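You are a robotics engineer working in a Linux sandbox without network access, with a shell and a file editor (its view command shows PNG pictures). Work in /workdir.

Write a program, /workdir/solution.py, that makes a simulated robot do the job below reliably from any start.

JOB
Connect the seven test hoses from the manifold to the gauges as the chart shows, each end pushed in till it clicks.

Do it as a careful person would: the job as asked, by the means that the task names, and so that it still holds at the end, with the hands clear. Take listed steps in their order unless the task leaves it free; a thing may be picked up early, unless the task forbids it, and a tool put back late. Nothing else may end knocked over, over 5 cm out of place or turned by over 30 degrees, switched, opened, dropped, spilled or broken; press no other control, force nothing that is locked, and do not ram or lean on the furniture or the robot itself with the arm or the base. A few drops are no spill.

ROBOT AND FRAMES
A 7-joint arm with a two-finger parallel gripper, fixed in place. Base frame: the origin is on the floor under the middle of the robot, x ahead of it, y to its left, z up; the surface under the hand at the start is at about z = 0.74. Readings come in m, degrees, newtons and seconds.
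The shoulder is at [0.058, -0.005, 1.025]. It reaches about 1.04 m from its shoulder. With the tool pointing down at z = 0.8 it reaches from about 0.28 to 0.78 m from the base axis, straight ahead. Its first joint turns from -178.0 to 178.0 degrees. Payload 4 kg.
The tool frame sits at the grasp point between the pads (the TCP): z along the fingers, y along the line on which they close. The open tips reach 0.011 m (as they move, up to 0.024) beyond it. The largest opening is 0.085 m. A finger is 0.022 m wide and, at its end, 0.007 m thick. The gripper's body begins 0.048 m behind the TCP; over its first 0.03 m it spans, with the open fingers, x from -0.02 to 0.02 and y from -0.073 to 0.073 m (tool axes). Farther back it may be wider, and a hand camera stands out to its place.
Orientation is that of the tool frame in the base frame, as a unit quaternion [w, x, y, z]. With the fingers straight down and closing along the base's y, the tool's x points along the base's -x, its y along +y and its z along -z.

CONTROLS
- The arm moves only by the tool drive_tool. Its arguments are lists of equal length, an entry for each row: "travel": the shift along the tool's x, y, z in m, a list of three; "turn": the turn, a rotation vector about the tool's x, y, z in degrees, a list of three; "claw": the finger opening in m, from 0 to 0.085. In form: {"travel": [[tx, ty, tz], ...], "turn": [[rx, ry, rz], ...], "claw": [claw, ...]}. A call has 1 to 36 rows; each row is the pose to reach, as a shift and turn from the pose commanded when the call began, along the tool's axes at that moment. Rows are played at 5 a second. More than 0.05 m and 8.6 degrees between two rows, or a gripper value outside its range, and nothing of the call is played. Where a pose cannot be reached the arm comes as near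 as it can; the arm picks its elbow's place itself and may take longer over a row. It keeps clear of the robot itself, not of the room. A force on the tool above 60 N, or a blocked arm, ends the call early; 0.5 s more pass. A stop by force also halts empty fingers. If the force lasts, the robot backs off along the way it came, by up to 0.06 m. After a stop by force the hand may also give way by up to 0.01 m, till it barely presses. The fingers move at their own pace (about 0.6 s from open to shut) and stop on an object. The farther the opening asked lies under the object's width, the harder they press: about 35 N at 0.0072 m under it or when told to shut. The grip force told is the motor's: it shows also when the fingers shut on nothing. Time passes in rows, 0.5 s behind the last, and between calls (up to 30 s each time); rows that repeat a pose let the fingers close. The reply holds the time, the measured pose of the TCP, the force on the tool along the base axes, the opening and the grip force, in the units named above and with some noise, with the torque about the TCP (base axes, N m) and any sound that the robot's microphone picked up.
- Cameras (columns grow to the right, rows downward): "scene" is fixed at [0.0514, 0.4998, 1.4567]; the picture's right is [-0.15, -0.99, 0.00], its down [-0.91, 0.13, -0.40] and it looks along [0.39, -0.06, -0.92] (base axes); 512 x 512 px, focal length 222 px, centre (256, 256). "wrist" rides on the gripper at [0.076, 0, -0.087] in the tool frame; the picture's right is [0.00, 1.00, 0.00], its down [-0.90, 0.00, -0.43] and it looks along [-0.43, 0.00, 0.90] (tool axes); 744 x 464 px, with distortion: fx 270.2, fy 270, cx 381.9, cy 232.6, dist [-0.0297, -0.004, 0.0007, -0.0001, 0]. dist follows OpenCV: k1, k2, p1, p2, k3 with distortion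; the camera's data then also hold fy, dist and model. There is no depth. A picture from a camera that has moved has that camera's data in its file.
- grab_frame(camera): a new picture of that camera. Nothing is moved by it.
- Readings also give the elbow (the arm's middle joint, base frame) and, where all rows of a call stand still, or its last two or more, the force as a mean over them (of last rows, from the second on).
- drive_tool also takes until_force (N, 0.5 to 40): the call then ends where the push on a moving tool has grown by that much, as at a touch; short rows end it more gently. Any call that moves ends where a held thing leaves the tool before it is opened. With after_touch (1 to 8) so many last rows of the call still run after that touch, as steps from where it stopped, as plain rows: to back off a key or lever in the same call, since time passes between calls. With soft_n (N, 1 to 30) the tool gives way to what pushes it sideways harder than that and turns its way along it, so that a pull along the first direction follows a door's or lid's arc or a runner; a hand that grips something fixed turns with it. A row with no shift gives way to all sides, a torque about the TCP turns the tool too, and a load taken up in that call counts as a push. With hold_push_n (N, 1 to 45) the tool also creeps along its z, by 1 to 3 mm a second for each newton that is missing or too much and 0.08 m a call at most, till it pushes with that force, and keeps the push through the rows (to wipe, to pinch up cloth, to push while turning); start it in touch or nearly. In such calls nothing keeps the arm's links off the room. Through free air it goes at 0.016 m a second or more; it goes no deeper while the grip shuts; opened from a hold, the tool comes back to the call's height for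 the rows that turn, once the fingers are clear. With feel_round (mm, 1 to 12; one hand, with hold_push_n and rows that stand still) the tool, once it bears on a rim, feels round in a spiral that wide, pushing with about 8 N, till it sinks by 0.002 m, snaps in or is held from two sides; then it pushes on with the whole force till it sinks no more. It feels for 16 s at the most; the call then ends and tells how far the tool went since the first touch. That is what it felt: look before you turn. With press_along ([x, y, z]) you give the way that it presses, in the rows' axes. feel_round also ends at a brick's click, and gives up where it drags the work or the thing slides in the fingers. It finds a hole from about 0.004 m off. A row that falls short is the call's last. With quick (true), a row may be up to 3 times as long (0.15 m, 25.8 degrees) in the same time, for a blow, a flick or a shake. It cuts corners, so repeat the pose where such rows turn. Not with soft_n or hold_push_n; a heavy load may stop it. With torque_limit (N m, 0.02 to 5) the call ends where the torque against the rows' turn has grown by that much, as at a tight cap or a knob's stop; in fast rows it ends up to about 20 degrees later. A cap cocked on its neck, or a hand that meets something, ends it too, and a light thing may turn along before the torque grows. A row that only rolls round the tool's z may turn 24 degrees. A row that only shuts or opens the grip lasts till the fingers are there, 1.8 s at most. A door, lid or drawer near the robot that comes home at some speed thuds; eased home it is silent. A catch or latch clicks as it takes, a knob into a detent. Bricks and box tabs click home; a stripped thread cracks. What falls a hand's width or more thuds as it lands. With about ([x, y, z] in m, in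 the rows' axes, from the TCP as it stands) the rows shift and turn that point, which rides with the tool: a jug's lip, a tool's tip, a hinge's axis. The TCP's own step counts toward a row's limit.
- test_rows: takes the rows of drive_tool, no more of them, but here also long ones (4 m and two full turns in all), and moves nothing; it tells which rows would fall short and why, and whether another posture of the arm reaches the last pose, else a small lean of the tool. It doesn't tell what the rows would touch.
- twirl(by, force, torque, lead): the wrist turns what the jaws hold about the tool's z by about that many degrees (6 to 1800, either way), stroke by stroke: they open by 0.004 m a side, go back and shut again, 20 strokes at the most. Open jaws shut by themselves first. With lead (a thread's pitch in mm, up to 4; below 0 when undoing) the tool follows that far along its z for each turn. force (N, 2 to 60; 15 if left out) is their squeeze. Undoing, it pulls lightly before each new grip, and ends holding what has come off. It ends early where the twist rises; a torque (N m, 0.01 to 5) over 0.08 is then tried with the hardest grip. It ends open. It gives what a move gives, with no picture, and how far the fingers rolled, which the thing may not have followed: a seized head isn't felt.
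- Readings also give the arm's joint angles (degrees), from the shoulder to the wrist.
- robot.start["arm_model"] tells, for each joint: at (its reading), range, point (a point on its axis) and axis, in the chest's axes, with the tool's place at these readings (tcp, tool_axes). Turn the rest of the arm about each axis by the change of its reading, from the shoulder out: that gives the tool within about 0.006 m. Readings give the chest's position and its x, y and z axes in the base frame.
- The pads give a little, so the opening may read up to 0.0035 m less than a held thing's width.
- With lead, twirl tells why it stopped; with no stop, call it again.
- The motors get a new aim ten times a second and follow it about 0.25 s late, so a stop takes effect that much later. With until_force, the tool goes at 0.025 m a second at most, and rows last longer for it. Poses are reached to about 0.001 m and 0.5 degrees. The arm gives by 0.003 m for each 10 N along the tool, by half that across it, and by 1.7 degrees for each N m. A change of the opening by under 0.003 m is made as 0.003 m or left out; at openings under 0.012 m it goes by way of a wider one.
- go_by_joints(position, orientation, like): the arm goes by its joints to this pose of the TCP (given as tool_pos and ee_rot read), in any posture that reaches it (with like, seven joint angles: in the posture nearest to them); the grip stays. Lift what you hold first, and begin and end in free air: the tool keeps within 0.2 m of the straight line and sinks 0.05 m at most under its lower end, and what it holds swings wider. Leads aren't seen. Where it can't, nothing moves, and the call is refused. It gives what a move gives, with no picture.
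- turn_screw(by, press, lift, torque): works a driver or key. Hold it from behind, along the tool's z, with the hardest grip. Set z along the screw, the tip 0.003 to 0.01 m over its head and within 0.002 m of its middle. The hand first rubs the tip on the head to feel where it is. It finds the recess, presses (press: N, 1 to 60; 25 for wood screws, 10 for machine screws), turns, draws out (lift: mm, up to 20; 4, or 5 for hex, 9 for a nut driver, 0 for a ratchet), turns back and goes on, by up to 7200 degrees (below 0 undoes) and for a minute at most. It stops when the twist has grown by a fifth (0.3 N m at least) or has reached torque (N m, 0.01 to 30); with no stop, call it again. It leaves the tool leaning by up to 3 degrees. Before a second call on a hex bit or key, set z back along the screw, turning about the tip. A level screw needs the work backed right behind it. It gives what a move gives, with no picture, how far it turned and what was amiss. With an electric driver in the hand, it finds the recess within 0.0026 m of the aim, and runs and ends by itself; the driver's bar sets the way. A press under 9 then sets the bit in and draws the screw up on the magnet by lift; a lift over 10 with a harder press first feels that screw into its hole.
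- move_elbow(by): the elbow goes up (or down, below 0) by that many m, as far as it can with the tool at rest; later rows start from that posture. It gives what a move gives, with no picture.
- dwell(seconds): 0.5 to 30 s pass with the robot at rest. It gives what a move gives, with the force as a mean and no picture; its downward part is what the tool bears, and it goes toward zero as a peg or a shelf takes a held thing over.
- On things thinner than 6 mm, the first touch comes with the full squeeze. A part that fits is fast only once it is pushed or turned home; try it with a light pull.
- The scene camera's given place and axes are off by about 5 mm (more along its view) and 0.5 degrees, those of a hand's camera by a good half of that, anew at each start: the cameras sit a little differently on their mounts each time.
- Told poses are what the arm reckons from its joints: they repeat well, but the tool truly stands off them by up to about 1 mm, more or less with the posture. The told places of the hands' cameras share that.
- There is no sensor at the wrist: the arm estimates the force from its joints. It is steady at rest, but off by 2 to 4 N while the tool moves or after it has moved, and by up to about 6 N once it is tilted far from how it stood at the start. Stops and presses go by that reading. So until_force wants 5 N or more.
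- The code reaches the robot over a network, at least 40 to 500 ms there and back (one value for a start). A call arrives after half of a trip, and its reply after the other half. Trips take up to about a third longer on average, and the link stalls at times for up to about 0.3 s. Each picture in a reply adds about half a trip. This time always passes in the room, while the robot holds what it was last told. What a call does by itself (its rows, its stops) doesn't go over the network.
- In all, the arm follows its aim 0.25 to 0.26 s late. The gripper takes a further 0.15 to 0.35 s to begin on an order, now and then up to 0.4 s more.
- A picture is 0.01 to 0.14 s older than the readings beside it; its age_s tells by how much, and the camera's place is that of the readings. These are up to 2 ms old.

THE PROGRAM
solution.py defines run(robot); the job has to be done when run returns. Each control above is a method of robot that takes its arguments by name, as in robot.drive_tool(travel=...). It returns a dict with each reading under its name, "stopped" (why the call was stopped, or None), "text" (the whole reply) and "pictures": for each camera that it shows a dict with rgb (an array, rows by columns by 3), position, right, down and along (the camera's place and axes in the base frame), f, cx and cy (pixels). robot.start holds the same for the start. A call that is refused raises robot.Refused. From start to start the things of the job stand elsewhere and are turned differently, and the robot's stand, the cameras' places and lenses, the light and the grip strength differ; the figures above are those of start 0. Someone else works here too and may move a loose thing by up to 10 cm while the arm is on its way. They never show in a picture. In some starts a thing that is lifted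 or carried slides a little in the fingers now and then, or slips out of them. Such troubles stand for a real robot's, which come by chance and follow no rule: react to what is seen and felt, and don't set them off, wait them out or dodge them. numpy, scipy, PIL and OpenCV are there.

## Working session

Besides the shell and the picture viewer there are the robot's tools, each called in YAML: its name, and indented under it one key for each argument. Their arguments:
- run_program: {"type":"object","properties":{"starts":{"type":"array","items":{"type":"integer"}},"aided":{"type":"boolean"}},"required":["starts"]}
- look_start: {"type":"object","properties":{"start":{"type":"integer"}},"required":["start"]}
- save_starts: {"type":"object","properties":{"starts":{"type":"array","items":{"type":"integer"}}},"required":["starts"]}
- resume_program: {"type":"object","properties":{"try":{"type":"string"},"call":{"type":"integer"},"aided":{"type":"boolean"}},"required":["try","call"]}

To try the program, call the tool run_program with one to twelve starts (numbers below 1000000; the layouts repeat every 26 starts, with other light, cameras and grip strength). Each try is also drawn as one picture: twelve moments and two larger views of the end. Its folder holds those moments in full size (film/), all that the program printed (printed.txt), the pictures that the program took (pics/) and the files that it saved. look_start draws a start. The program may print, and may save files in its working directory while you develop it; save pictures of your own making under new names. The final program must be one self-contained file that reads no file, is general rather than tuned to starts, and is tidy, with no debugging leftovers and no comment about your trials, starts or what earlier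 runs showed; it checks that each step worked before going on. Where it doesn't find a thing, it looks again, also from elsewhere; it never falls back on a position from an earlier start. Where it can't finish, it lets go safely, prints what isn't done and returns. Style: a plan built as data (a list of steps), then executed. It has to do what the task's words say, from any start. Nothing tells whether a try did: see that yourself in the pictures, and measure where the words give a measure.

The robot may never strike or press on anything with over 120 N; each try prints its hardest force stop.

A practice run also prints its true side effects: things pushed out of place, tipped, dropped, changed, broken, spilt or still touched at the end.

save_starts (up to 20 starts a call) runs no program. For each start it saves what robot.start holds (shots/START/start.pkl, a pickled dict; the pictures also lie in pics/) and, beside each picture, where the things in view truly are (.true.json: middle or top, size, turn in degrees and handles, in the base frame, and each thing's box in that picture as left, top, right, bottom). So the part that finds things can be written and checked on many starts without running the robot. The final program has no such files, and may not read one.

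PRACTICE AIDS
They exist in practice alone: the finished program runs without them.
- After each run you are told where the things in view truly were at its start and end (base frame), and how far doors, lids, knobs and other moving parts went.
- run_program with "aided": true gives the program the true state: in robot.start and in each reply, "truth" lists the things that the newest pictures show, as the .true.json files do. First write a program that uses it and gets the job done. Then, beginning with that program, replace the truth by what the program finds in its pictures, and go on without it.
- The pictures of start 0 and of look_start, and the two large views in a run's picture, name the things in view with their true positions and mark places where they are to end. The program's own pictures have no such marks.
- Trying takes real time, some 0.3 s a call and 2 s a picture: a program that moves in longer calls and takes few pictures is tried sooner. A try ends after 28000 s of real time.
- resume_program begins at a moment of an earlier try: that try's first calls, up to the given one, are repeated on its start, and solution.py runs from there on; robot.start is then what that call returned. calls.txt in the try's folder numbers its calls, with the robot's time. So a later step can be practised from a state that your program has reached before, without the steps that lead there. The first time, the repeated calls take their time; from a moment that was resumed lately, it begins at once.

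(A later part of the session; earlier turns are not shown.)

```bash
cd /workdir && cat src/a_base.py src/b_arm.py src/c_picture.py
```

```text
"""Connect the seven test hoses from the manifold to the gauges as the chart shows.

The bench frame has its origin on the table under the manifold's middle port,
x along the ports from A to G, y toward the gauges and z up.
"""
from collections import namedtuple
from functools import partial

import cv2
import numpy as np
from scipy import ndimage, optimize, spatial
from scipy.spatial.transform import Rotation

TABLE = 0.74
PORT_HEIGHT = 0.042
PORT_PITCH = 0.045
GAUGE_ROW = 0.13
TABLE_EDGE = -0.165
HOSE_LENGTH = 0.336
MAST = np.array([-0.053, 0.177, 1.52])
HUES = {"red": 3, "orange": 28, "yellow": 71, "green": 142, "blue": 245}

# The chart: for each hose, its manifold port and its gauge.
CHART = {"red": ("A", "RELIEF"), "blue": ("B", "HIGH"), "yellow": ("C", "TOOL"), "green": ("D", "LOW"),
         "white": ("E", "INLET"), "orange": ("F", "PILOT"), "black": ("G", "RETURN")}
PORTS = [*"ABCDEFG", "HIGH", "LOW", "RELIEF", "PILOT", "TOOL", "RETURN", "INLET"]
ENDS = {colour: [PORTS.index(name) for name in names] for colour, names in CHART.items()}

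UP = np.array([0.0, 0.0, 1.0])
Pose = namedtuple("Pose", "p R")
Plug = namedtuple("Plug", "centre way score")
Hose = namedtuple("Hose", "points seen plugs")


class Setback(Exception):
    """A step did not work out and may be tried again."""


# ---------------------------------------------------------------- geometry

def unit(v):
    v = np.asarray(v, float)
    return v / np.maximum(np.linalg.norm(v, axis=-1, keepdims=True), 1e-12)


def dot(a, b):
    return (a * b).sum(-1)


def heading(angle):
    """Level unit vectors for angles in radians."""
    return np.stack([np.cos(angle), np.sin(angle), np.zeros_like(angle)], -1)


def turn(axis, degrees):
    return Rotation.from_rotvec(np.radians(degrees) * unit(axis)).as_matrix()


def frame(z, x):
    """Axes (as columns) with the given z, and x as near as can be to the given one."""
    z = unit(z)
    x = unit(x - z * dot(x, z)[..., None])
    return np.stack([x, np.cross(z, x), np.broadcast_to(z, x.shape)], -1)


def shifted(pose, by):
    return Pose(pose.p + by, pose.R)


def between(a, b, step=0.04, degrees=8.0):
    """Poses from a (left out) to b, no farther apart than the given step and turn."""
    w = Rotation.from_matrix(a.R.T @ b.R).as_rotvec()
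    n = int(np.ceil(max(np.linalg.norm(b.p - a.p) / step, np.degrees(np.linalg.norm(w)) / degrees, 0.5)))
    return [Pose(a.p + (b.p - a.p) * k / n, a.R @ Rotation.from_rotvec(w * k / n).as_matrix())
            for k in range(1, n + 1)]


def through(start, poses, step=0.04, degrees=8.0):
    rows = []
    for pose in poses:
        rows += between(rows[-1] if rows else start, pose, step, degrees)
    return rows


def pick_out(poses, k):
    return Pose(poses.p[k], poses.R[k])


def stacked(poses):
    return Pose(np.array([pose.p for pose in poses]), np.array([pose.R for pose in poses]))


def combinations(*choices):
    """Every combination of the choices, as one flat array for each."""
    return [values.ravel() for values in np.meshgrid(*choices)]


def over(value, limit):
    return np.maximum(value - limit, 0)


def curve(start, out, end, back):
    """Points on a smooth curve that leaves start by out and arrives at end against back."""
    t = np.linspace(0, 1, 60)[:, None]
    return (1 - t) ** 3 * start + 3 * t * (1 - t) * ((1 - t) * (start + out) + t * (end + back)) + t ** 3 * end


def read_pose(reply):
    w, x, y, z = reply["ee_rot"]
    return Pose(np.array(reply["tool_pos"], float), Rotation.from_quat([x, y, z, w]).as_matrix())


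def lattice(centre, ex, ey, half_x, half_y, step):
    """A grid of points in a plane, as rows along ey and columns along ex."""
    nx, ny = round(half_x / step), round(half_y / step)
    ys, xs = np.mgrid[-ny:ny + 1, -nx:nx + 1] * step
    return centre + xs[..., None] * ex + ys[..., None] * ey


# ---------------------------------------------------------------- the arm

class Kinematics:
    """The arm's joints, for many postures at once."""

    def __init__(self, start):
        model = start["arm_model"]
        axes, origin = np.array(start["chest axes"]).T, np.array(start["chest position"])
        self.zero = np.radians(model["at"])
        self.limit = np.radians(model["range"])
        self.points = np.array(model["point"]) @ axes.T + origin
        self.axes = unit(np.array(model["axis"]) @ axes.T)
        self.tool = Pose(axes @ model["tcp"] + origin, axes @ np.array(model["tool_axes"]).T)

    def forward(self, q):
        R, t = np.broadcast_to(np.eye(3), (len(q), 3, 3)), np.zeros((len(q), 3))
        points, axes = [], []
        for i, (point, axis) in enumerate(zip(self.points, self.axes)):
            points.append(R @ point + t)
            axes.append(R @ axis)
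            R = R @ Rotation.from_rotvec((q[:, i, None] - self.zero[i]) * axis).as_matrix()
            t = points[-1] - R @ point
        return R @ self.tool.p + t, R @ self.tool.R, np.stack(points, 1), np.stack(axes, 1)

    def mast_gap(self, q):
        """How far the arm's links stay from the mast on the pedestal and from its head."""
        tcp, _, points, _ = self.forward(q)
        corners = [points[:, 1], points[:, 3], points[:, 5], tcp]
        links = np.concatenate([np.linspace(a, b, 12) for a, b in zip(corners, corners[1:])])
        pole = np.linalg.norm((links - MAST)[..., :2], axis=-1) - 0.09
        return np.minimum(pole, np.linalg.norm(links - MAST - [0.04, 0, 0], axis=-1) - 0.125).min(0)

    def solve(self, p, R, margin=4.0):
        """Elbow-up postures for tool poses, and whether they reach them within the limits.

        Toward the mast, the elbow swivels so that the arm reaches around it.
        """
        wrist = p - 0.31 * R[:, :, 2] - self.points[0]
        q = np.tile([0.0, 0.6, 0.0, 1.4, 0.0, 1.0, 0.0], (len(p), 1))
        bearing = np.arctan2(wrist[:, 1], wrist[:, 0])
        swivel = -np.clip(2 * (bearing - np.radians(80)), 0, np.radians(85))
        q[:, 0], q[:, 2] = bearing + swivel / 2, swivel
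        axes = self.forward(q)[3]
        tool_z, forearm = R[:, :, 2], -axes[:, 4]
        hinge = unit(np.cross(forearm, tool_z))
        q[:, 4] = np.arctan2(dot(np.cross(axes[:, 5], hinge), axes[:, 4]), dot(axes[:, 5], hinge))
        q[:, 5] = np.arccos(np.clip(dot(forearm, tool_z), -1, 1))
        _, now, _, axes = self.forward(q)
        q[:, 6] = np.arctan2(dot(np.cross(now[:, :, 0], R[:, :, 0]), axes[:, 6]), dot(now[:, :, 0], R[:, :, 0]))
        low, high = (self.limit + np.radians([margin, -margin])).T
        low[3] = np.radians(12 + margin)
        for k in range(24):
            q = np.clip(q, low, high)
            tcp, now, points, axes = self.forward(q)
            error = np.hstack([p - tcp, 0.3 * Rotation.from_matrix(R @ now.transpose(0, 2, 1)).as_rotvec()])
            if k == 23:
                break
            J = np.concatenate([np.cross(axes, tcp[:, None] - points), 0.3 * axes], 2)
            drift = np.zeros_like(q)
            drift[:, 2] = 0.3 * (swivel - q[:, 2]) * (k < 14)
            for _ in range(2):
                rest = error - np.einsum("nj,njk->nk", drift, J)
                gram = J.transpose(0, 2, 1) @ J + 2e-4 * np.eye(6)
                step = drift + (J @ np.linalg.solve(gram, rest[..., None]))[..., 0]
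                free = ~(((q <= low) & (step < 0)) | ((q >= high) & (step > 0)))
                J, drift = J * free[..., None], drift * free
            q = q + step * np.minimum(1, 0.4 / np.maximum(abs(step).max(1, keepdims=True), 1e-9))
        return q, (np.linalg.norm(error, axis=1) < 0.002) & (abs(q[:, 2] - swivel) < np.radians(50)) & (self.mast_gap(q) > 0)


class Arm:
    """Moves the tool through poses given in the base frame and takes pictures."""

    def __init__(self, robot):
        self.robot = robot
        self.joints = Kinematics(robot.start)
        self.reply = robot.start
        self.aim = read_pose(robot.start)
        self.claw = 0.085
        self.clicks = 0
        self.mount = np.zeros(6)
        self.balance = np.ones(3, np.float32)
        self.eyes = []
        self._note_eye(Picture(robot.start["pictures"]["wrist"]))

    @property
    def pose(self):
        return read_pose(self.reply)

    @property
    def posture(self):
        return np.radians(self.reply["joint angles"])

    @property
    def force(self):
        return np.array(self.reply.get("mean force", self.reply["wrist_force"]))

    @property
    def opening(self):
        return self.reply["opening"]

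    def _note(self, reply):
        self.reply = reply
        sounds = " ".join(line for line in reply["text"].splitlines() if line.startswith("heard"))
        self.clicks += "snap" in sounds or "click" in sounds

    def _note_eye(self, picture):
        """Keep the hand camera's told pose in the tool frame, as a median over the pictures."""
        tool = self.pose
        self.eyes.append(np.c_[tool.R.T @ picture.told.R, tool.R.T @ (picture.told.p - tool.p)])
        eye = np.median(self.eyes, 0)
        self.eye = Pose(eye[:, 3], Rotation.from_matrix(eye[:, :3]).as_matrix())

    def _rows(self, rows):
        return {"travel": [(self.aim.R.T @ (row.p - self.aim.p)).tolist() for row in rows],
                "turn": [Rotation.from_matrix(self.aim.R.T @ row.R).as_rotvec(degrees=True).tolist() for row in rows],
                "claw": [self.claw] * len(rows)}

    def move(self, *poses, claw=None, step=0.03, degrees=7.0, rest=0):
        """Go straight through the poses."""
        if claw is not None:
            self.claw = float(claw)
        rows = through(self.aim, poses or [self.aim], step, degrees)
        rows += rows[-1:] * rest
        while rows:
            part, rows = rows[:20], rows[20:]
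            self._note(self.robot.drive_tool(**self._rows(part)))
            self.aim = part[-1]
            if self.reply["stopped"] or "out of reach" in self.reply["text"]:
                self.aim = self.pose
                raise Setback("the hand was stopped or fell short")

    def lower(self, by, force, step):
        """Go straight down by so much, or till the hand meets something. Tells whether it did."""
        rows = between(self.aim, shifted(self.aim, -by * UP), max(step, by / 30))
        self._note(self.robot.drive_tool(**self._rows(rows), until_force=force))
        if "out of reach" in self.reply["text"]:
            self.aim = self.pose
            raise Setback("the hand fell short")
        self.aim = shifted(self.aim, (self.pose.p - self.aim.p) * UP) if self.reply["stopped"] else rows[-1]
        return bool(self.reply["stopped"])

    def swing(self, pose, posture):
        """Go to a pose in free air by the joints."""
        x, y, z, w = Rotation.from_matrix(pose.R).as_quat()
        try:
            self._note(self.robot.go_by_joints(position=pose.p.tolist(), orientation=[w, x, y, z],
                                               like=np.degrees(posture).tolist()))
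        except self.robot.Refused:
            raise Setback("the arm found no way to a pose") from None
        self.aim = pose
        if self.reply["stopped"] or np.linalg.norm(self.pose.p - pose.p) > 0.005:
            self.aim = self.pose
            raise Setback("the arm was stopped on its way")

    def look(self, camera="wrist"):
        picture = Picture(self.robot.grab_frame(camera=camera)["pictures"][camera])
        if camera == "wrist":
            self._note_eye(picture)
            axes = picture.told.R @ self.eye.R.T
            picture.tool = Pose(picture.told.p - axes @ self.eye.p, axes)
            picture.rgb *= self.balance
            picture.remount(self.mount)
            picture.hide_fingers(self.opening)
        return picture


# ---------------------------------------------------------------- pictures

def sample(image, uv):
    """Bilinear values of an image at pixel positions of any shape."""
    flat = np.asarray(uv, np.float32).reshape(-1, 2)
    padded = np.zeros((-(-max(len(flat), 1) // 1024) * 1024, 2), np.float32)
    padded[:len(flat)] = flat
    values = cv2.remap(image, padded.reshape(-1, 1024, 2), None, cv2.INTER_LINEAR, borderValue=0)
    return values.reshape(-1, *image.shape[2:])[:len(flat)].reshape(*uv.shape[:-1], *image.shape[2:])


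class Picture:
    """A picture with its camera's lens and place."""

    def __init__(self, data):
        self.rgb = np.array(data["rgb"], np.float32)
        self.focal = np.array([data["f"], data.get("fy", data["f"])])
        self.centre = np.array([data["cx"], data["cy"]])
        self.dist = np.array(data.get("dist", np.zeros(5)), float)
        axes = np.stack([data["right"], data["down"], data["along"]], 1)
        self.told = Pose(np.array(data["position"], float), Rotation.from_matrix(axes).as_matrix())
        self.position, self.axes = self.told
        self.clear = np.ones(self.rgb.shape[:2], np.float32)
        self.tool = None
        self.maps = {}

    def remount(self, error):
        """Allow for a shift and turn of the camera on its mount."""
        self.position = self.told.p + self.told.R @ error[:3]
        self.axes = self.told.R @ Rotation.from_rotvec(error[3:]).as_matrix()

    def hide_fingers(self, opening):
        """Mark the part of the picture that the gripper covers."""
        outline = np.array([(-2, 22), (9, 22), (17, 7), (17, -14), (33, -18), (64, -70), (-50, -70), (-50, -47),
                            (-7, -47), (-7, -18), (-2, -16)]) / 1000
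        for side in (-1, 1):
            points = np.c_[np.full(len(outline), 0.011), side * (outline[:, 0] + opening / 2), outline[:, 1]]
            uv = self.project(self.tool.p + points @ self.tool.R.T)
            cv2.fillPoly(self.clear, [uv.round().astype(np.int32)], 0)

    def project(self, points):
        local = ((points - self.position) @ self.axes).astype(np.float32)
        depth = np.maximum(local[..., 2], 1e-3)
        x, y = local[..., 0] / depth, local[..., 1] / depth
        k1, k2, p1, p2, k3 = self.dist.tolist()
        r2 = np.minimum(x * x + y * y, 4.0)
        scale = 1 + r2 * (k1 + r2 * (k2 + r2 * k3)) + 2 * (p1 * y + p2 * x)
        (fx, fy), (cx, cy) = self.focal.tolist(), self.centre.tolist()
        return np.stack([(x * scale + p2 * r2) * fx + cx, (y * scale + p1 * r2) * fy + cy], -1)

    def shows(self, uv):
        """Whether pixels lie in the picture and beside the fingers."""
        return sample(self.clear, uv) > 0.99

    def rays(self, uv):
        lens = np.array([[self.focal[0], 0, self.centre[0]], [0, self.focal[1], self.centre[1]], [0, 0, 1]])
        flat = cv2.undistortPointsIter(np.asarray(uv, float).reshape(-1, 1, 2), lens, self.dist, None, None,
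                                       (cv2.TERM_CRITERIA_COUNT, 12, 0))[:, 0]
        return unit(np.c_[flat, np.ones(len(flat))] @ self.axes.T)

    def tones(self):
        """Log colours, in which an edge looks the same in light and shade."""
        if "tones" not in self.maps:
            self.maps["tones"] = np.log(cv2.GaussianBlur(self.rgb, (0, 0), 0.6) + 25)
        return self.maps["tones"]

    def tint(self, colour):
        """How strongly each pixel has a hose's colour, from 0 to about 1."""
        if colour not in self.maps:
            rgb = cv2.GaussianBlur(self.rgb, (0, 0), 0.7)
            warm, green = rgb[..., 0] - rgb[..., 1], rgb[..., 1] - rgb[..., 2]
            saturation = np.hypot(warm, green) / (rgb.max(2) + 15)
            if colour in HUES:
                off = abs((np.degrees(np.arctan2(green, warm)) - HUES[colour] + 180) % 360 - 180)
                width = 13 if colour in ("red", "orange") else 24
                tint = np.clip((saturation - 0.06) / 0.33, 0, 1.2) * np.clip((width - off) / 6 + 0.5, 0, 1)
            else:
                level, pure = (rgb.min(2), 225) if colour == "white" else (255 - rgb.max(2), 215)
                ground = cv2.medianBlur(np.clip(level, 0, 255).astype(np.uint8), 31).astype(np.float32)
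                ground = np.minimum(ground, cv2.morphologyEx(level, cv2.MORPH_OPEN, np.ones((9, 9))))
                full = np.clip(pure - ground, 25, 80)
                tint = np.clip((level - ground - 3) / full, 0, 1.2) * np.clip((0.28 - saturation) / 0.1, 0, 1)
            self.maps[colour] = tint.astype(np.float32)
        return self.maps[colour]
```

```bash
cd /workdir && cat src/d_bench.py src/e1_hose.py src/e2_grasp.py
```

```text
# ---------------------------------------------------------------- the bench

class Bench:
    """Where the manifold and the gauge box stand."""

    def __init__(self, x, y, yaw):
        self.origin = np.array([x, y, TABLE])
        self.yaw = yaw
        self.ey = heading(yaw)
        self.ex = np.cross(self.ey, UP)
        self.axes = np.stack([self.ex, self.ey, UP], 1)
        self.ports = self.world([[(i - 3) * PORT_PITCH, row, PORT_HEIGHT] for row in (0, GAUGE_ROW) for i in range(7)])

    def world(self, points):
        return self.origin + np.asarray(points) @ self.axes.T

    def local(self, points):
        return (points - self.origin) @ self.axes

    def surface(self, points):
        """The height of the table or fixture under points."""
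        x, y, _ = np.moveaxis(self.local(points), -1, 0)
        manifold = PORT_HEIGHT * (abs(y + 0.002) < 0.027)
        gauges = np.interp(y, [0.1, 0.162, 0.235, 0.255], [PORT_HEIGHT, PORT_HEIGHT, 0.095, 0.095], 0, 0)
        return TABLE + (abs(x) < 0.162) * (manifold + gauges)


def spot_gauge_box(picture):
    """The bench pose that best explains the blue in a picture, and its score (0 to 1)."""
    red, green, blue = np.moveaxis(picture.rgb + 8, 2, 0)
    blueness = np.clip(((blue - red) / (blue + red) - 0.08) / 0.12, 0, 1) * (blue > green)
    unseen = np.ones_like(blueness)
    xs = np.arange(-3, 4) * PORT_PITCH
    groups = [(1.0, [(1.1 * x, y, z) for x in xs for y, z in ((0.15, 0.042), (0.167, 0.047), (0.245, 0.095))]),
              (-0.5, [(x, 0.195, 0.08) for x in xs]),
              (-0.8, [(x, 0, 0.042) for x in xs] + [(x, 0.29, 0.095) for x in xs[::2]]
               + [(x, y, 0.02) for x in (-0.195, 0.195) for y in (0.11, 0.15, 0.2)])]
    bearing, radius, skew = combinations(
        np.radians(np.arange(-130, 130, 1.0)), np.arange(0.33, 0.8, 0.01), np.radians(np.arange(-40, 41, 4.0)))
    origin, ey = heading(bearing) * radius[:, None] + TABLE * UP, heading(bearing + skew)
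    ex = np.cross(ey, UP)
    score = np.zeros(len(origin))
    for weight, points in groups:
        for x, y, z in points:
            uv = picture.project(origin + x * ex + y * ey + z * UP)
            score += weight / len(points) * (sample(blueness, uv) + 0.5 * (weight < 0) * (1 - sample(unseen, uv)))
    best = score.argmax()
    return Bench(*origin[best, :2], bearing[best] + skew[best]), score[best]


def hole_map(picture, points, step):
    """How much each point of a grid looks like a dark port in its bright nut."""
    light = np.log(sample(picture.rgb[..., :2].sum(2), picture.project(points)) + 30)
    n = int(0.008 / step)
    radius = np.hypot(*np.mgrid[-n:n + 1, -n:n + 1]) * step
    hole, rim, nut = (np.clip((r - radius) / step + 0.5, 0, 1) for r in (0.0042, 0.0048, 0.007))
    kernel = (nut - rim) / (nut - rim).sum() - hole / hole.sum()
    return cv2.filter2D(light, -1, kernel.astype(np.float32))


def match_ports(picture, rough):
    """The bench pose near a rough one at which the fourteen ports match best, and its score."""
    step, middle = 0.001, np.array([0, GAUGE_ROW / 2, PORT_HEIGHT])
    grid = lattice(rough.world(middle), rough.ex, rough.ey, 0.22, 0.15, step)
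    holes = cv2.GaussianBlur(np.clip(hole_map(picture, grid, step), 0, 0.6), (0, 0), 1.5)
    shifts = lattice(np.zeros(2), *np.eye(2), 0.05, 0.05, 0.002).reshape(-1, 2)
    best = (-1,)
    for skew in np.arange(-14, 14.1, 0.75):
        pattern = ((rough.local(rough.ports) - middle) @ turn(UP, skew).T)[:, :2]
        for scale in (0.975, 1.0, 1.025):
            score = sample(holes, (scale * pattern + shifts[:, None] + [0.22, 0.15]) / step).mean(1)
            best = max(best, (score.max(), skew, *shifts[score.argmax()]))
    score, skew, x, y = best
    origin = rough.world(middle + [x, y, 0] - turn(UP, skew) @ middle)
    return Bench(*origin[:2], rough.yaw + np.radians(skew)), score


def spot_port(picture, port, reach):
    """The pixel of the empty port within reach of where it is expected, or None."""
    step, rim = 0.0004, 20
    grid = lattice(port, *np.eye(3)[:2], reach + rim * step, reach + rim * step, step)
    if not picture.shows(picture.project(grid[::4, ::4])).all():
        return None
    holes, grid = hole_map(picture, grid, step)[rim:-rim, rim:-rim], grid[rim:-rim, rim:-rim]
    if holes[1:-1, 1:-1].max() < max(holes.max(), 0.4):
        return None
    weight = np.maximum(holes - 0.85 * holes.max(), 0)[..., None]
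    return picture.project((weight * grid).sum((0, 1)) / weight.sum())


def calibrate(pictures, rough):
    """The bench pose and the hand camera's mounting error that fit the ports seen in all pictures."""
    def misfit(values):
        ports = Bench(*values[:3]).ports
        for picture in pictures:
            picture.remount(values[3:])
        errors = [picture.project(ports[k]) - uv for picture, k, uv in sightings]
        return np.concatenate(errors + [values[3:] * [60, 60, 30, 50, 50, 50]])

    def slopes(values):
        return np.stack([misfit(values + d) - misfit(values - d) for d in 1e-4 * np.eye(9)], 1) / 2e-4

    values = np.r_[rough.origin[:2], rough.yaw, np.zeros(6)]
    for reach in (0.009, 0.004):
        sightings = [(picture, k, spot_port(picture, port, reach))
                     for picture in pictures for k, port in enumerate(Bench(*values[:3]).ports)]
        sightings = [sighting for sighting in sightings if sighting[2] is not None]
        if len(sightings) < 30:
            raise Setback("too few ports were seen")
        values = optimize.least_squares(misfit, values, slopes, loss="cauchy", f_scale=0.5).x
        error = np.median(abs(misfit(values)))
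    if error > 0.5:
        raise Setback("the ports that were seen do not fit together")
    return Bench(*values[:3]), values[3:]


# ---------------------------------------------------------------- hoses and plugs

LOOSE_CUES = {"hex outline": 0.2, "hex ridges": 0.1, "hex end": 0.1, "hex blots": -0.2, "nose": 0.1, "tip": 0.05,
              "ferrule": 0.1, "hose edges": 0.1, "collar edge": 0.05, "hose": 0.25, "collar": 0.1, "collar ends": 0.15,
              "tinted ferrule": -0.12, "tinted hex": -0.08}
HELD_CUES = {"hex ridges": 0.25, "hex end": 0.15, "hex back": 0.1, "hex blots": -0.25, "nose": 0.25, "tip": 0.1,
             "ferrule": 0.1, "ferrule end": 0.08, "hose edges": 0.05, "collar sides": 0.07}


def across(way, upward=UP):
    """Two unit vectors square to a direction: one sideways, one upward."""
    first = unit(np.cross(upward + [1e-4, 2e-4, 0], way))
    return first, np.cross(way, first)


def hose_match(pictures, colour, points, ways):
    """How well the pictures show a hose of this colour running through points, from 0 to 1."""
    total, weight = 0.0, 0.0
    for picture in pictures:
        side = 0.005 * unit(np.cross(ways, points - picture.position))
        uv = picture.project(np.stack([points, points + side, points - side]))
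        middle, left, right = sample(picture.tint(colour), uv)
        seen = picture.shows(uv[0])
        total = total + seen * np.sqrt(np.clip(middle - 0.8 * np.maximum(left, right), 0, 1) + 0.01)
        weight = weight + seen
    return ((total + 0.15) / (weight + 0.6)) ** 2


def trace_hose(pictures, colour, start, way, ceiling, length=HOSE_LENGTH, step=0.006, beam=300):
    """Follow a hose in space from one ferrule. Gives its points and how well each was seen."""
    bends = np.radians([0] + [9] * 6 + [19] * 6 + [31] * 6)[:, None]
    around = np.radians([0] + [*range(0, 360, 60), *range(30, 360, 60), *range(0, 360, 60)])[:, None]
    paths, seen, ways, gain = start[None, None], np.ones((1, 1)), way[None], np.zeros(1)
    for _ in range(round(length / step)):
        first, second = (axis[:, None] for axis in across(ways))
        ways = np.cos(bends) * ways[:, None] + np.sin(bends) * (np.cos(around) * first + np.sin(around) * second)
        points = paths[:, -1, None] + step * ways
        match = hose_match(pictures, colour, points, ways)
        height = points[..., 2] - TABLE
        astray = 100 * np.maximum(0.002 - height, 0) + 8 * np.maximum(height - ceiling, 0)
        gain = (gain[:, None] + 0.7 * np.tanh(match / 0.4) - 0.9 * bends[:, 0] ** 2 - astray).ravel()
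        points, ways, match = points.reshape(-1, 3), ways.reshape(-1, 3), match.ravel()
        order = np.argsort(-gain)[:8 * beam]
        cells = np.round(np.c_[points[order] / 0.0025, ways[order] / 0.3]) @ 307.0 ** np.arange(6)
        keep = order[np.sort(np.unique(cells, return_index=True)[1])[:beam]]
        parents = keep // len(bends)
        paths = np.concatenate([paths[parents], points[keep, None]], 1)
        seen, ways, gain = np.c_[seen[parents], match[keep]], ways[keep], gain[keep]
    return paths[0], seen[0]


def plug_cues(picture, colour, centre, way, roll, weights, upward=UP):
    """For plug poses, how well one picture shows their outline and colours, and what its word is worth.

    At a roll of zero, a flat of the hexagon faces upward.
    """
    sight = centre - picture.position
    side = unit(np.cross(way, sight))
    front = np.cross(way, side)
    axes = np.stack([way, side, front], 1) / 1000
    pixel = np.linalg.norm(sight, axis=1)[:, None, None] / picture.focal[0]
    first, second = across(way, upward)
    twist = (roll + np.arctan2(dot(front, first), dot(front, second)) + np.pi / 6) % (np.pi / 3) - np.pi / 6
    twist = np.degrees(twist)[:, None]

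    def surface(along, radius, angle):
        """Points on the plug: mm along it, mm from its axis, degrees from the side that faces the camera."""
        local = np.broadcast_arrays(along, radius * np.sin(np.radians(angle)), radius * np.cos(np.radians(angle)))
        return centre[:, None] + np.stack(local, -1) @ axes

    def contrast(one, other):
        uv = picture.project(np.stack([one, other]))
        one, other = sample(picture.tones(), uv)
        seen = picture.shows(uv).all(0)
        jump = np.linalg.norm(((one - other) * seen[..., None]).sum(1), axis=1) / np.maximum(seen.sum(1), 1)
        return np.where(seen.any(1), jump / (jump + 0.2), 0.4)

    def edge(points, normal):
        return contrast(points + pixel * normal[:, None], points - pixel * normal[:, None])

    def sides(along, radius, angles=(-90, 90)):
        return np.mean([edge(surface(np.array(along), radius, angle), side) for angle in angles], 0)

    def tint(along, radius, angle):
        uv = picture.project(surface(np.array(along), np.array(radius), np.array(angle)))
        return np.where(picture.shows(uv), np.minimum(sample(picture.tint(colour), uv), 1), 0.4).mean(1)

    def face(along, angles):
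        """Points on the hexagon's flats."""
        angles = np.array(angles)
        return surface(along, 7.5 / np.cos(np.radians((angles + 30) % 60 - 30)), twist + angles)

    stub, hexagon = [-27.5, -30, -33], [-6, -1, 5, 10]
    cues = {
        "hex outline": lambda: sides(hexagon, 8.66, (twist - 90, twist + 90)),
        "hex ridges": lambda: (sides([-6, -3, 0], 8.66, (twist - 30, twist + 30))
                               + sides([4, 7, 10], 8.66, (twist - 30, twist + 30))) / 2,
        "hex end": lambda: np.mean([edge(face(12.2, [a - 12, a + 12]), way) for a in (-60, 0, 60)], 0),
        "hex back": lambda: np.mean([edge(face(-8.2, [a - 12, a + 12]), way) for a in (-60, 0, 60)], 0),
        "hex blots": lambda: np.mean([contrast(face(a, [b]), face(a + 5, [-b])) for a in (-6, -1, 5) for b in (-15, 15)], 0),
        "nose": lambda: sides([17, 19, 21, 23], 3.5),
        "tip": lambda: edge(surface(25, 2.6, np.array([-40, 0, 40])), way),
        "ferrule": lambda: sides([-23, -20, -17], 4.4),
        "ferrule end": lambda: edge(surface(-24.6, 4.4, np.array([-50, -25, 0, 25, 50])), way),
        "hose edges": lambda: sides(stub, 2.3),
        "collar edge": lambda: edge(face(-8.5, [-55, -28, 0, 28, 55]), way),
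        "collar sides": lambda: sides([-11.7, -10.3], 6),
        "hose": lambda: tint(stub, 0, 0) - 0.8 * np.maximum(tint(stub, 6, -90), tint(stub, 6, 90)),
        "collar": lambda: tint(-11, 6, [-30, 0, 30]),
        "collar ends": lambda: np.minimum(tint(-11, 6, [-55, -70]), tint(-11, 6, [55, 70])),
        "tinted ferrule": lambda: tint([-22.5, -22.5, -20, -20], 4.4, [-15, 15, -30, 30]),
        "tinted hex": lambda: tint([-5, -5, -5, 3], 7.5, [-40, 0, 40, 0]),
    }
    in_view = picture.shows(picture.project(surface(np.arange(-30, 30, 10), 0, 0))).mean(1)
    score = sum(weight * cues[name]() for name, weight in weights.items())
    return score, in_view ** 2 / np.maximum(pixel[:, 0, 0], 0.0007)


def plug_match(pictures, colour, centre, way, roll, weights=LOOSE_CUES):
    """How well plug poses explain the pictures: about 0.7 for a plug, under 0.45 for anything else."""
    total, weight = 0.0, 250.0
    for picture in pictures:
        if picture.shows(picture.project(centre)).any():
            score, worth = plug_cues(picture, colour, centre, way, roll, weights)
            total, weight = total + worth * score, weight + worth
    return total / weight + np.zeros(len(centre))


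def climb(score, spread, rounds, count):
    """The values that score best, found by sampling around the best so far."""
    random = np.random.default_rng(0)
    mean, cover = np.zeros(len(spread)), np.diag(np.square(spread))
    for _ in range(rounds):
        tries = random.multivariate_normal(mean, cover, count)
        scores = score(tries)
        best = tries[np.argsort(-scores)[:count // 8]]
        cover = 0.75 * (best - mean).T @ (best - mean) / len(best) + 0.15 * cover
        mean = best.mean(0)
    return mean, float(scores.max())


def varied(plug, changes, upward=UP):
    """Centres and directions of a plug shifted along, beside and above itself and turned sideways and upward."""
    axes = np.stack([plug.way, *across(plug.way, upward)])
    return plug.centre + changes[..., :3] @ axes, unit(plug.way + changes[..., 3:5] @ axes[1:])


def fit_plug(pictures, colour, guess, spread=1.0, count=160):
    """Refine the pose of a loose plug."""
    def score(changes):
        centres, ways = varied(guess, changes)
        lowest = centres[:, 2] + np.minimum(0.013 * ways[:, 2] - 0.006, 0.025 * ways[:, 2] - 0.002)
        return plug_match(pictures, colour, centres, ways, changes[:, 5]) - 30 * np.maximum(TABLE - lowest, 0)

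    change, best = climb(score, np.r_[spread * np.array([0.003, 0.0015, 0.0015, 0.14, 0.14]), 0.5], 9, count)
    return Plug(*varied(guess, change), best)


def fit_held(pictures, guess, pivot):
    """Refine the pose (tool frame) of a plug in the fingers, which grip it at a point along its axis."""
    spread = np.array([0.003, 0.0005, 0.001, 0.07, 0.1, 0.25])
    gripped = guess._replace(centre=(guess.centre + pivot * guess.way) * [1, 0, 1])

    def plugs(changes):
        points, ways = varied(gripped, changes, np.array([1.0, 0, 0]))
        return Plug(points - pivot * ways, ways, 0)

    def score(changes):
        total = -0.004 * np.square(changes / spread).sum(1)
        for picture in pictures:
            centres, ways, _ = in_base(plugs(changes), picture.tool)
            total += plug_cues(picture, None, centres, ways, changes[:, 5], HELD_CUES, picture.tool.R[:, 0])[0] / len(pictures)
        return total

    change, best = climb(score, spread, 14, 1200)
    return plugs(change)._replace(score=best)


def best_plugs(pictures, colour, centres, ways, count):
    """The best few distinct plugs among many guesses, each refined."""
    score = plug_match(pictures, colour, centres, ways, 0.0)
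    plugs = []
    while len(plugs) < count and score.max() > 0:
        k = score.argmax()
        plugs.append(fit_plug(pictures, colour, Plug(centres[k], ways[k], 0)))
        score[(np.linalg.norm(centres - centres[k], axis=1) < 0.012) & (ways @ ways[k] > 0.7)] = 0
    return sorted(plugs, key=lambda plug: -plug.score)


def follow_hose(pictures, colour, plug, ceiling):
    """The hose that leaves a known plug, with the plug at its other end."""
    points, seen = trace_hose(pictures, colour, plug.centre - 0.025 * plug.way, -plug.way, ceiling)
    random = np.random.default_rng(0)
    ends = random.integers(len(points) - 9, len(points), 900)
    ways = unit(unit(points[ends] - points[ends - 2]) + random.normal(0, 0.2, (900, 3)))
    centres = points[ends] + ways * random.uniform(0.022, 0.04, (900, 1)) + random.normal(0, 0.001, (900, 3))
    return Hose(points, seen, [plug] + best_plugs(pictures, colour, centres, ways, 2)[:1])


def rating(hose):
    """How sure a found hose is: about 3 for a true one."""
    return 2 * hose.seen.mean() + sum(plug.score for plug in hose.plugs) if hose else 0.0


def find_plugs(pictures, colour, bench):
    """The likeliest plugs of this colour that lie anywhere on the bench."""
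    grid = lattice(bench.world([0, 0.05, 0]), bench.ex, bench.ey, 0.6, 0.33, 0.0025).reshape(-1, 3)
    grid[:, 2] = bench.surface(grid)
    grid = np.vstack([grid + height * UP for height in (0.005, 0.012, 0.02)])
    tint, seen = np.zeros((2, len(grid)))
    for picture in pictures:
        uv = picture.project(grid)
        tint, seen = tint + sample(picture.tint(colour) * picture.clear, uv), seen + picture.shows(uv)
    grid = grid[(tint > 0.35 * (0.5 + seen)) & (seen > 1)]
    ways = heading(np.radians(np.arange(0, 360, 15.0)))
    points, ways = np.repeat(grid, len(ways), 0), np.tile(ways, (len(grid), 1))
    ways = unit(ways - over(points[:, 2] - bench.surface(points), 0.007)[:, None] / 0.04 * UP)
    for back in (0, 0.007, 0.014):
        if len(points):
            keep = hose_match(pictures, colour, points - back * ways, ways) > 0.25
            points, ways = points[keep], ways[keep]
    plugs = best_plugs(pictures, colour, points + 0.028 * ways + 0.001 * UP, ways, 5) if len(points) else []
    return [plug for plug in plugs if plug.score > 0.42]


def find_hose(pictures, colour, bench):
    """A loose hose of this colour anywhere on the bench, or None."""
    hoses = [follow_hose(pictures, colour, plug, 0.012) for plug in find_plugs(pictures, colour, bench)[:3]]
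    return max(hoses, key=rating, default=None)


# ---------------------------------------------------------------- grasps

Grasp = namedtuple("Grasp", "tilt roll depth claw flip")
READY = 0.03
HEXAGON = -0.004
FINGERTIP = 0.0244


def grasp_pose(plug, grasp):
    """The tool pose that takes a plug by its hexagon, leaning back over the hose. Either may be arrays.

    The depth tells how far the fingers' lowest corner reaches past the plug's axis.
    """
    tilt, roll, depth, _, flip = (np.asarray(value, float)[..., None] for value in grasp)
    side, up = across(plug.way)
    normal = np.cos(roll) * up + np.sin(roll) * side
    axes = frame(np.sin(tilt) * plug.way - np.cos(tilt) * normal, flip * (np.cos(tilt) * plug.way + np.sin(tilt) * normal))
    end = plug.centre + (0.010 - 0.011 * np.cos(tilt)) * plug.way + (0.011 * abs(np.sin(tilt)) - depth) * normal
    return Pose(end - FINGERTIP * axes[..., 2], axes)


def in_tool(plug, tool):
    return Plug(tool.R.T @ (plug.centre - tool.p), tool.R.T @ plug.way, plug.score)


def in_base(held, tool):
    return Plug(tool.p + (tool.R @ held.centre[..., None])[..., 0], (tool.R @ held.way[..., None])[..., 0], held.score)


def tip_of(plug):
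    return plug.centre + 0.025 * plug.way


def holding(held, tip, way, lean):
    """The tool pose that puts a held plug's tip at a place, pointing one way, with the hand on the side of lean."""
    axes = frame(way, lean) @ frame(held.way, -UP).T
    return Pose(tip - axes @ tip_of(held), axes)


def pushing_grip():
    """A plug in the tool frame when the fingers are shut on its ferrule, their corners behind the hexagon."""
    way = np.array([np.sin(np.radians(40)), 0, np.cos(np.radians(40))])
    return Plug(np.array([0.011, 0, FINGERTIP]) + 0.012 * way, way, 1.0)
```

```bash
cd /workdir && cat src/f_room.py src/g_motion.py src/h_finder.py
```

```text
# ---------------------------------------------------------------- clearance

FINGER = [(x, y, z, 0) for x in (-11, 0, 11) for y in (0, 7) for z in (24, 14)] + [
    (x * side, y, z, radius) for side in (-1, 1)
    for x, y, z, radius in ((4, 7, 2, 8), (4, 7, -13, 8), (6, 20, -28, 12), (6, 8, -40, 13), (6, 34, -55, 14))]
BODY = [(0, -25, -70, 22), (0, 0, -70, 22), (0, 25, -70, 22), (85, -10, -95, 22), (85, 10, -95, 22),
        (55, 0, -100, 18), (55, -25, -150, 27), (55, 25, -150, 27), (-42, 0, -98, 25)] + [
    (0, 0, z, 46) for z in range(-115, -340, -40)]


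def hand_balls(opening):
    """Centres (tool frame) and radii of balls that make up the hand."""
    fingers = [(x, side * (y + 500 * opening), z, radius) for x, y, z, radius in FINGER for side in (-1, 1)]
    balls = np.array(fingers + BODY) / 1000
    return balls[:, :3], balls[:, 3]


def outside(*beyond):
    """Signed distance from a box, given how far points lie beyond it along each axis."""
    beyond = np.stack(np.broadcast_arrays(*beyond))
    return np.linalg.norm(np.maximum(beyond, 0), axis=0) + np.minimum(beyond.max(0), 0)


def hose_gap(points, hoses):
    """Distance from hoses and their loose plugs."""
    gap = np.full(points.shape[:-1], 0.1)
    plugs = [plug.centre + along * plug.way for hose in hoses for plug in hose.plugs
             for along in (-0.017, -0.007, 0.002, 0.009, 0.018)]
    for cloud, radius in (([point for hose in hoses for point in hose.points], 0.0025), (plugs, 0.008)):
        if cloud:
            gap = np.minimum(gap, spatial.cKDTree(cloud).query(points, distance_upper_bound=0.11)[0] - radius)
    return gap


def without(hose, handle):
    """A hose less the plug or stretch that is to be taken."""
    along = (hose.points - handle.centre) @ handle.way
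    beside = np.linalg.norm(hose.points - handle.centre - along[:, None] * handle.way, axis=1)
    return Hose(hose.points[(abs(along) > 0.045) | (beside > 0.004 + 0.25 * abs(along))], None,
                [plug for plug in hose.plugs if np.linalg.norm(plug.centre - handle.centre) > 0.008])


class Room:
    """What is known to be on the bench, and how far the hand stays from it."""

    def __init__(self, bench):
        self.bench = bench
        self.hoses = {}
        self.seated = {}

    def anchors(self, colour):
        return [port for port, owner in self.seated.items() if owner == colour]

    def seated_plug(self, port):
        return Plug(self.bench.ports[port] + 0.013 * UP, -UP, 1.0)

    def ferrule(self, port):
        return self.bench.ports[port] + 0.038 * UP

    def others(self, colour):
        return [hose for name, hose in self.hoses.items() if name != colour]

    def solid_gap(self, points):
        """Distance from the table, the fixtures, the seated plugs and the space left to the chart."""
        x, y, z = np.moveaxis(self.bench.local(points), -1, 0)
        ends = abs(x) - 0.162
        gaps = [z, outside(ends, abs(y + 0.002) - 0.027, z - PORT_HEIGHT),
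                outside(ends, abs(y - 0.1775) - 0.0775, z - PORT_HEIGHT),
                np.maximum(outside(ends, abs(y - 0.2085) - 0.0465, z - 0.105),
                           0.81 * (z - PORT_HEIGHT) - 0.59 * (y - 0.162) - 0.012),
                outside(ends - 0.023, np.minimum(abs(y + 0.002), abs(y - 0.178)) - 0.012, z - 0.01),
                outside(abs(x) - 0.42, 0.89 * (0.27 + 0.5 * over(z, 0.08) - y), z - 0.36)]
        for u, v, _ in self.bench.local(self.bench.ports[list(self.seated)]):
            away = np.hypot(x - u, y - v)
            gaps += [outside(away - 0.0087, z - 0.064), outside(away - 0.0045, z - 0.08)]
        return np.min(gaps, 0)

    def gaps(self, poses, opening, hoses):
        """For tool poses, the hand's least distance from solids, and that of its fingers and its body from hoses."""
        centres, radii = hand_balls(opening)
        points = poses.p[:, None] + centres @ poses.R.transpose(0, 2, 1)
        soft, fingers = hose_gap(points, hoses) - radii, centres[:, 2] > 0
        return (self.solid_gap(points) - radii).min(1), soft[:, fingers].min(1), soft[:, ~fingers].min(1)


# ---------------------------------------------------------------- moving about the bench

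def tilted(facing, tilt, roll=0.0):
    """Tool axes with x toward facing, the fingers tipped that way by tilt and sideways by roll (radians)."""
    tilt, roll = np.asarray(tilt)[..., None], np.asarray(roll)[..., None]
    down = np.sin(roll) * np.cross(UP, facing) - np.cos(roll) * UP
    return frame(np.sin(tilt) * facing + np.cos(tilt) * down, facing)


def hose_needed(ferrule, plug):
    """The length of hose that joins an upright ferrule to a held plug without a sharp bend."""
    span = plug.centre - 0.055 * plug.way - (ferrule + 0.03 * UP)
    bends = np.arccos(np.clip([unit(span)[..., 2], dot(unit(span), plug.way)], -1, 1))
    return np.linalg.norm(span, axis=-1) + 0.06 + 0.006 * (bends ** 2).sum(0)


class Mover:
    """Chooses poses and ways for the hand that the arm can reach and that are clear of the room."""

    def __init__(self, arm):
        self.arm, self.room = arm, None
        self.random = np.random.default_rng(0)
        arm.move(claw=READY)
        self.sight = arm.look()

    def postures(self, poses):
        """Postures for tool poses, with a cost that is infinite out of reach and high near a limit."""
        q, reached = self.arm.joints.solve(poses.p, poses.R)
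        _, _, swivel, elbow, twist, wrist, roll = abs(np.degrees(q)).T
        strain = (over(30, wrist) + over(wrist, 103) + over(30, elbow) + over(elbow, 130) + over(roll, 160)
                  + over(swivel, 15) / 5 + over(twist, 130)) / 15
        return q, np.where(reached, strain, np.inf)

    def inward(self, place):
        return unit((self.arm.joints.points[0] - place) * [1, 1, 0])

    def travel(self, goal):
        """Go to a pose by the joints, by way of raised poses where the direct way is not clear."""
        arm = self.arm
        ends = [shifted(pose, rise * UP + over(rise, 0.1) * self.inward(pose.p) * (self.reach(pose) > 0.62))
                for pose in (arm.pose, goal) for rise in (0.0, 0.06, 0.13, 0.22)]
        q, strain = self.postures(stacked(ends))
        q[0], strain[0] = arm.posture, 0
        routes = [list(dict.fromkeys([0, out, 4 + back, 4])) for out in range(4) for back in range(4)]
        best = (-np.inf, None)
        for route in sorted(routes, key=lambda stops: (len(stops), sum(k % 4 for k in stops))):
            if np.isfinite(strain[route]).all():
                path = np.vstack([np.linspace(q[a], q[b], 25) for a, b in zip(route, route[1:])])
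                solid, *soft = self.room.gaps(Pose(*arm.joints.forward(path)[:2]), arm.opening, self.room.others(None))
                soft = np.min(soft, 0)
                margin = min(solid.min() - min(0.03, 0.8 * solid[0], 0.8 * solid[-1]),
                             0.1 * (soft.min() - min(0.025, soft[0] - 0.003, soft[-1] - 0.003)), 0)
                best = max(best, (margin, route), key=lambda option: option[0])
                if margin == 0:
                    break
        if best[0] < -0.005:
            raise Setback("there is no clear way to a pose")
        for k in best[1][1:]:
            arm.swing(ends[k], q[k])

    def reach(self, poses):
        """How far the wrist is from the shoulder."""
        return np.linalg.norm(poses.p - 0.31 * poses.R[..., 2] - self.arm.joints.points[1], axis=-1)

    def view(self, spot, region, facing=None, leeway=0.03, count=500):
        """Take a picture of a region's points with the hand camera as near as can be to a spot."""
        arm, random = self.arm, self.random
        facing = arm.pose.R[:, 0] if facing is None else facing
        veer = random.normal(0, 1, count) * random.choice([0.1, 0.5, 1.5], count)
        axes = tilted(heading(np.arctan2(facing[1], facing[0]) + veer), random.uniform(-0.35, 0.7, count),
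                      random.normal(0, 0.25, count))
        inward = self.inward(spot)
        beyond = over(np.linalg.norm(spot - arm.joints.points[0]), 0.72)
        stray = random.normal(0, leeway, (count, 3)) + random.exponential(leeway, (count, 1)) * (inward + UP / 2)
        stray = 2 * random.random((count, 1)) ** 2 * stray + random.uniform(0, 1.5 * beyond, (count, 1)) * inward
        poses = Pose(spot + stray - axes @ arm.eye.p, axes)
        local = (region - poses.p[:, None]) @ axes
        uv = self.sight.project(self.sight.tool.p + local @ self.sight.tool.R.T)
        hidden = 1 - np.mean([self.sight.shows(uv + [0, down]) for down in (-20, 0, 20)], (0, 2))
        solid, *soft = self.room.gaps(poses, READY, self.room.others(None))
        cost = (8 * hidden + np.linalg.norm(stray, axis=1) / leeway / 2 + abs(veer) + 2 * (1 + axes[:, 2, 2])
                + np.linalg.norm(uv.mean(1) - self.sight.centre + [0, 90], axis=1) / 300)
        cost[(solid < 0.025) | (np.min(soft, 0) < 0.025) | (self.reach(poses) > 0.72)] = np.inf
        order = np.argsort(cost)[:200]
        q, strain = self.postures(pick_out(poses, order))
        cost = cost[order] + strain + 0.3 * abs(q - arm.posture).max(1)
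        for k in np.argsort(cost)[:4]:
            if np.isfinite(cost[k]):
                try:
                    self.travel(pick_out(poses, order[k]))
                    return arm.look()
                except Setback:
                    continue
        return None

    def views(self, spots, region, facing=None):
        """Pictures from those of the spots that can be reached."""
        pictures = [self.view(spot, region, facing) for spot in spots]
        return [picture for picture in pictures if picture]

    def carry(self, colour, held, places, goal, count=70):
        """Lead a held plug's tip through places to a pose, turning the hand on the way as arm and hose allow."""
        arm, room, random = self.arm, self.room, self.random
        last, strain = self.postures(stacked([goal]))
        if not np.isfinite(strain[0]):
            raise Setback("a pose is out of reach")
        shares = np.linspace(0, 1, len(places) + 1)[1:, None]
        middle = arm.joints.forward(arm.posture + shares * (last[0] - arm.posture))[1]
        layers = []
        for place, axes in zip(places, middle):
            size = np.linspace(0, 1, count)[:, None]
            axes = Rotation.from_rotvec(0.5 * size * random.normal(0, 1, (count, 3))).as_matrix() @ axes
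            stray = size * random.normal(0, 0.06, (count, 1)) * self.inward(place) * (place[2] > TABLE + 0.15)
            poses = Pose(place + stray - axes @ tip_of(held), axes)
            q, cost = self.postures(poses)
            solid, *soft = room.gaps(poses, arm.opening, room.others(colour))
            cost += (30 * np.linalg.norm(stray, axis=1) + 60 * over(0.02, np.min(soft, 0))
                     + 6 * over(axes[:, 2, 2], -0.55) + np.where(solid < 0.008, np.inf, 0))
            for port in room.anchors(colour):
                cost += 60 * over(hose_needed(room.ferrule(port), in_base(held, poses)), 0.29)
            layers.append((poses, q, cost))
        layers.append((stacked([goal]), last, np.zeros(1)))
        totals, before, ways = np.zeros(1), arm.posture[None], [[]]
        for _, q, cost in layers:
            steps = totals + np.square(q[:, None] - before) @ [1, 1, 1, 1, 1, 2, 0.5]
            totals, before = steps.min(1) + cost, q
            ways = [ways[parent] + [k] for k, parent in enumerate(steps.argmin(1))]
        if not np.isfinite(totals[0]):
            raise Setback("there is no way to carry a hose")
        for (poses, q, _), k in zip(layers, ways[0]):
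            arm.swing(pick_out(poses, k), q[k])
            if arm.opening < 0.002:
                raise Setback("a hose slipped out of the fingers")


# ---------------------------------------------------------------- looking for things

SURE = 2.45


class Finder:
    """Keeps the room up to date by looking at it."""

    def __init__(self, mover):
        self.arm, self.mover = mover.arm, mover

    @property
    def room(self):
        return self.mover.room

    @property
    def bench(self):
        return self.room.bench

    def find_bench(self):
        """Find the ports, and from them how the hand camera sits on its mount."""
        arm, mover = self.arm, self.mover
        mover.room = Room(spot_gauge_box(arm.look("scene"))[0])
        overview = mover.view(self.bench.world([0, 0.08, 0.38]), self.bench.ports, self.bench.ey)
        bench, score = match_ports(overview, self.bench) if overview else (None, 0)
        if score < 0.25:
            raise Setback("the ports are not where the gauge box seemed to be")
        mover.room = Room(bench)
        spots = (((-0.1, 0.05, 0.24), (-0.7, 0.7)), ((0, 0.11, 0.22), (0, 1)), ((0.1, 0.05, 0.24), (0.7, 0.7)),
                 ((0, -0.05, 0.26), (0, 1)))
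        pictures = [mover.view(bench.world(spot), bench.ports, bench.axes[:, :2] @ facing) for spot, facing in spots]
        bench, arm.mount = calibrate([overview, *filter(None, pictures)], bench)
        mover.room = Room(bench)
        table = lattice(bench.world([0, 0.05, 0]), bench.ex, bench.ey, 0.4, 0.1, 0.005)
        uv = overview.project(table[abs(bench.local(table)[..., 0]) > 0.2])
        grey = np.median(sample(overview.rgb, uv[overview.shows(uv)]), 0)
        arm.balance = arm.balance * grey.mean() / grey

    def survey(self, colours):
        """Look over the whole bench for these loose hoses."""
        bench, found = self.bench, {}
        for side in (-1, 1):
            pictures = []
            for x, y in ((0.3, -0.13), (0.18, -0.04), (0.32, 0.04), (0.18, 0.11), (0.3, 0.19))[::side]:
                strip = lattice(bench.world([side * 0.26, y, 0]), bench.ex, bench.ey, 0.16, 0.08, 0.04)
                pictures += self.mover.views([bench.world([side * x, y, 0.27])], strip.reshape(-1, 3), bench.ey)
            for colour in colours:
                hose = find_hose(pictures, colour, bench)
                if rating(hose) > max(rating(found.get(colour)), 1.9):
                    found[colour] = hose
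        self.room.hoses.update(found)
        return found

    def refresh(self, pictures, spared):
        """Find again those loose hoses that the pictures no longer show where they were."""
        for colour, hose in list(self.room.hoses.items()):
            if colour != spared and not self.room.anchors(colour):
                seen = np.sum([picture.shows(picture.project(hose.points)) for picture in pictures], 0) > 1
                match = hose_match(pictures, colour, hose.points, unit(np.gradient(hose.points, axis=0)))
                if seen.sum() > 15 and (match[seen] < 0.2).mean() > 0.35:
                    hose = find_hose(pictures, colour, self.bench)
                    if rating(hose) > 2.1:
                        self.room.hoses[colour] = hose

    def look_around(self, middle, region, facing, height, radius, count):
        """Pictures of a region from spots on a ring above its middle."""
        angles = np.arctan2(facing[1], facing[0]) + np.pi / 2 + np.arange(count) * 2 * np.pi / count
        return self.mover.views([*(middle * [1, 1, 0] + (TABLE + height) * UP + radius * heading(angles))], region, facing)

    def locate_loose(self, colour):
        """Find a loose hose where it was last known, else anywhere. Gives the pictures that show it."""
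        for height in (0.2, 0.3, None, 0.2):
            hose = self.room.hoses.get(colour)
            if height is None:
                self.survey([colour])
            elif hose:
                tips = [tip_of(plug) for plug in hose.plugs]
                middle = np.mean([*tips, hose.points.mean(0)], 0)
                facing = unit(sum(plug.way for plug in hose.plugs) + self.bench.ey * 0.7)
                pictures = self.look_around(middle, np.vstack([hose.points[::8], *tips * 3]), facing, height,
                                            0.4 * height, 2 if height < 0.25 else 3)
                hose = find_hose(pictures, colour, self.bench)
                if rating(hose) > SURE:
                    self.room.hoses[colour] = hose
                    self.refresh(pictures, colour)
                    return pictures
        raise Setback(f"the {colour} hose was not found")

    def locate_free_end(self, colour, port):
        """Follow a hose from its seated end to its other plug. Gives the pictures that show it."""
        bench, room, top = self.bench, self.room, self.bench.ports[port]
        end = room.hoses[colour].points[-1]
        away = unit((end - top) * [1, 1, 0])
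        side = np.cross(UP, away)
        region = np.array([end + along * away + beside * side for along in (-0.08, 0, 0.08) for beside in (-0.07, 0.07)]
                          + [top, top + 0.12 * UP, (top + end) / 2 + 0.1 * UP])
        level = (TABLE - end[2]) * UP + end
        pictures = self.mover.views([level - 0.05 * away + 0.28 * UP + 0.09 * k * side for k in (-1, 1)], region, bench.ey)
        for attempt in range(4):
            hose = follow_hose(pictures, colour, room.seated_plug(port), 0.3)
            plugs = hose.plugs[1:] + [plug for plug in find_plugs(pictures, colour, bench)
                                      if np.linalg.norm(plug.centre - top) < 0.39]
            plug = max(plugs, key=lambda plug: plug.score, default=Plug(end, away, 0))
            if plug.score > 0.55:
                if np.linalg.norm(hose.points[-5:] - plug.centre, axis=1).min() > 0.04:
                    hose = follow_hose(pictures, colour, plug, 0.3)
                room.hoses[colour] = Hose(hose.points, hose.seen, [plug])
                self.refresh(pictures, colour)
                return pictures
            middle = plug.centre if attempt == 0 and plug.score > 0.4 else top + 0.14 * heading(attempt * 2.1 + bench.yaw)
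            region = lattice(middle, bench.ex, bench.ey, 0.08, 0.08, 0.08).reshape(-1, 3)
            pictures = pictures[-4:] + self.look_around(middle, region, bench.ey, 0.22 if attempt == 0 else 0.36, 0.09, 2)
        raise Setback(f"the free end of the {colour} hose was not found")

    def locate(self, colour):
        ports = self.room.anchors(colour)
        return self.locate_free_end(colour, ports[0]) if ports else self.locate_loose(colour)
```

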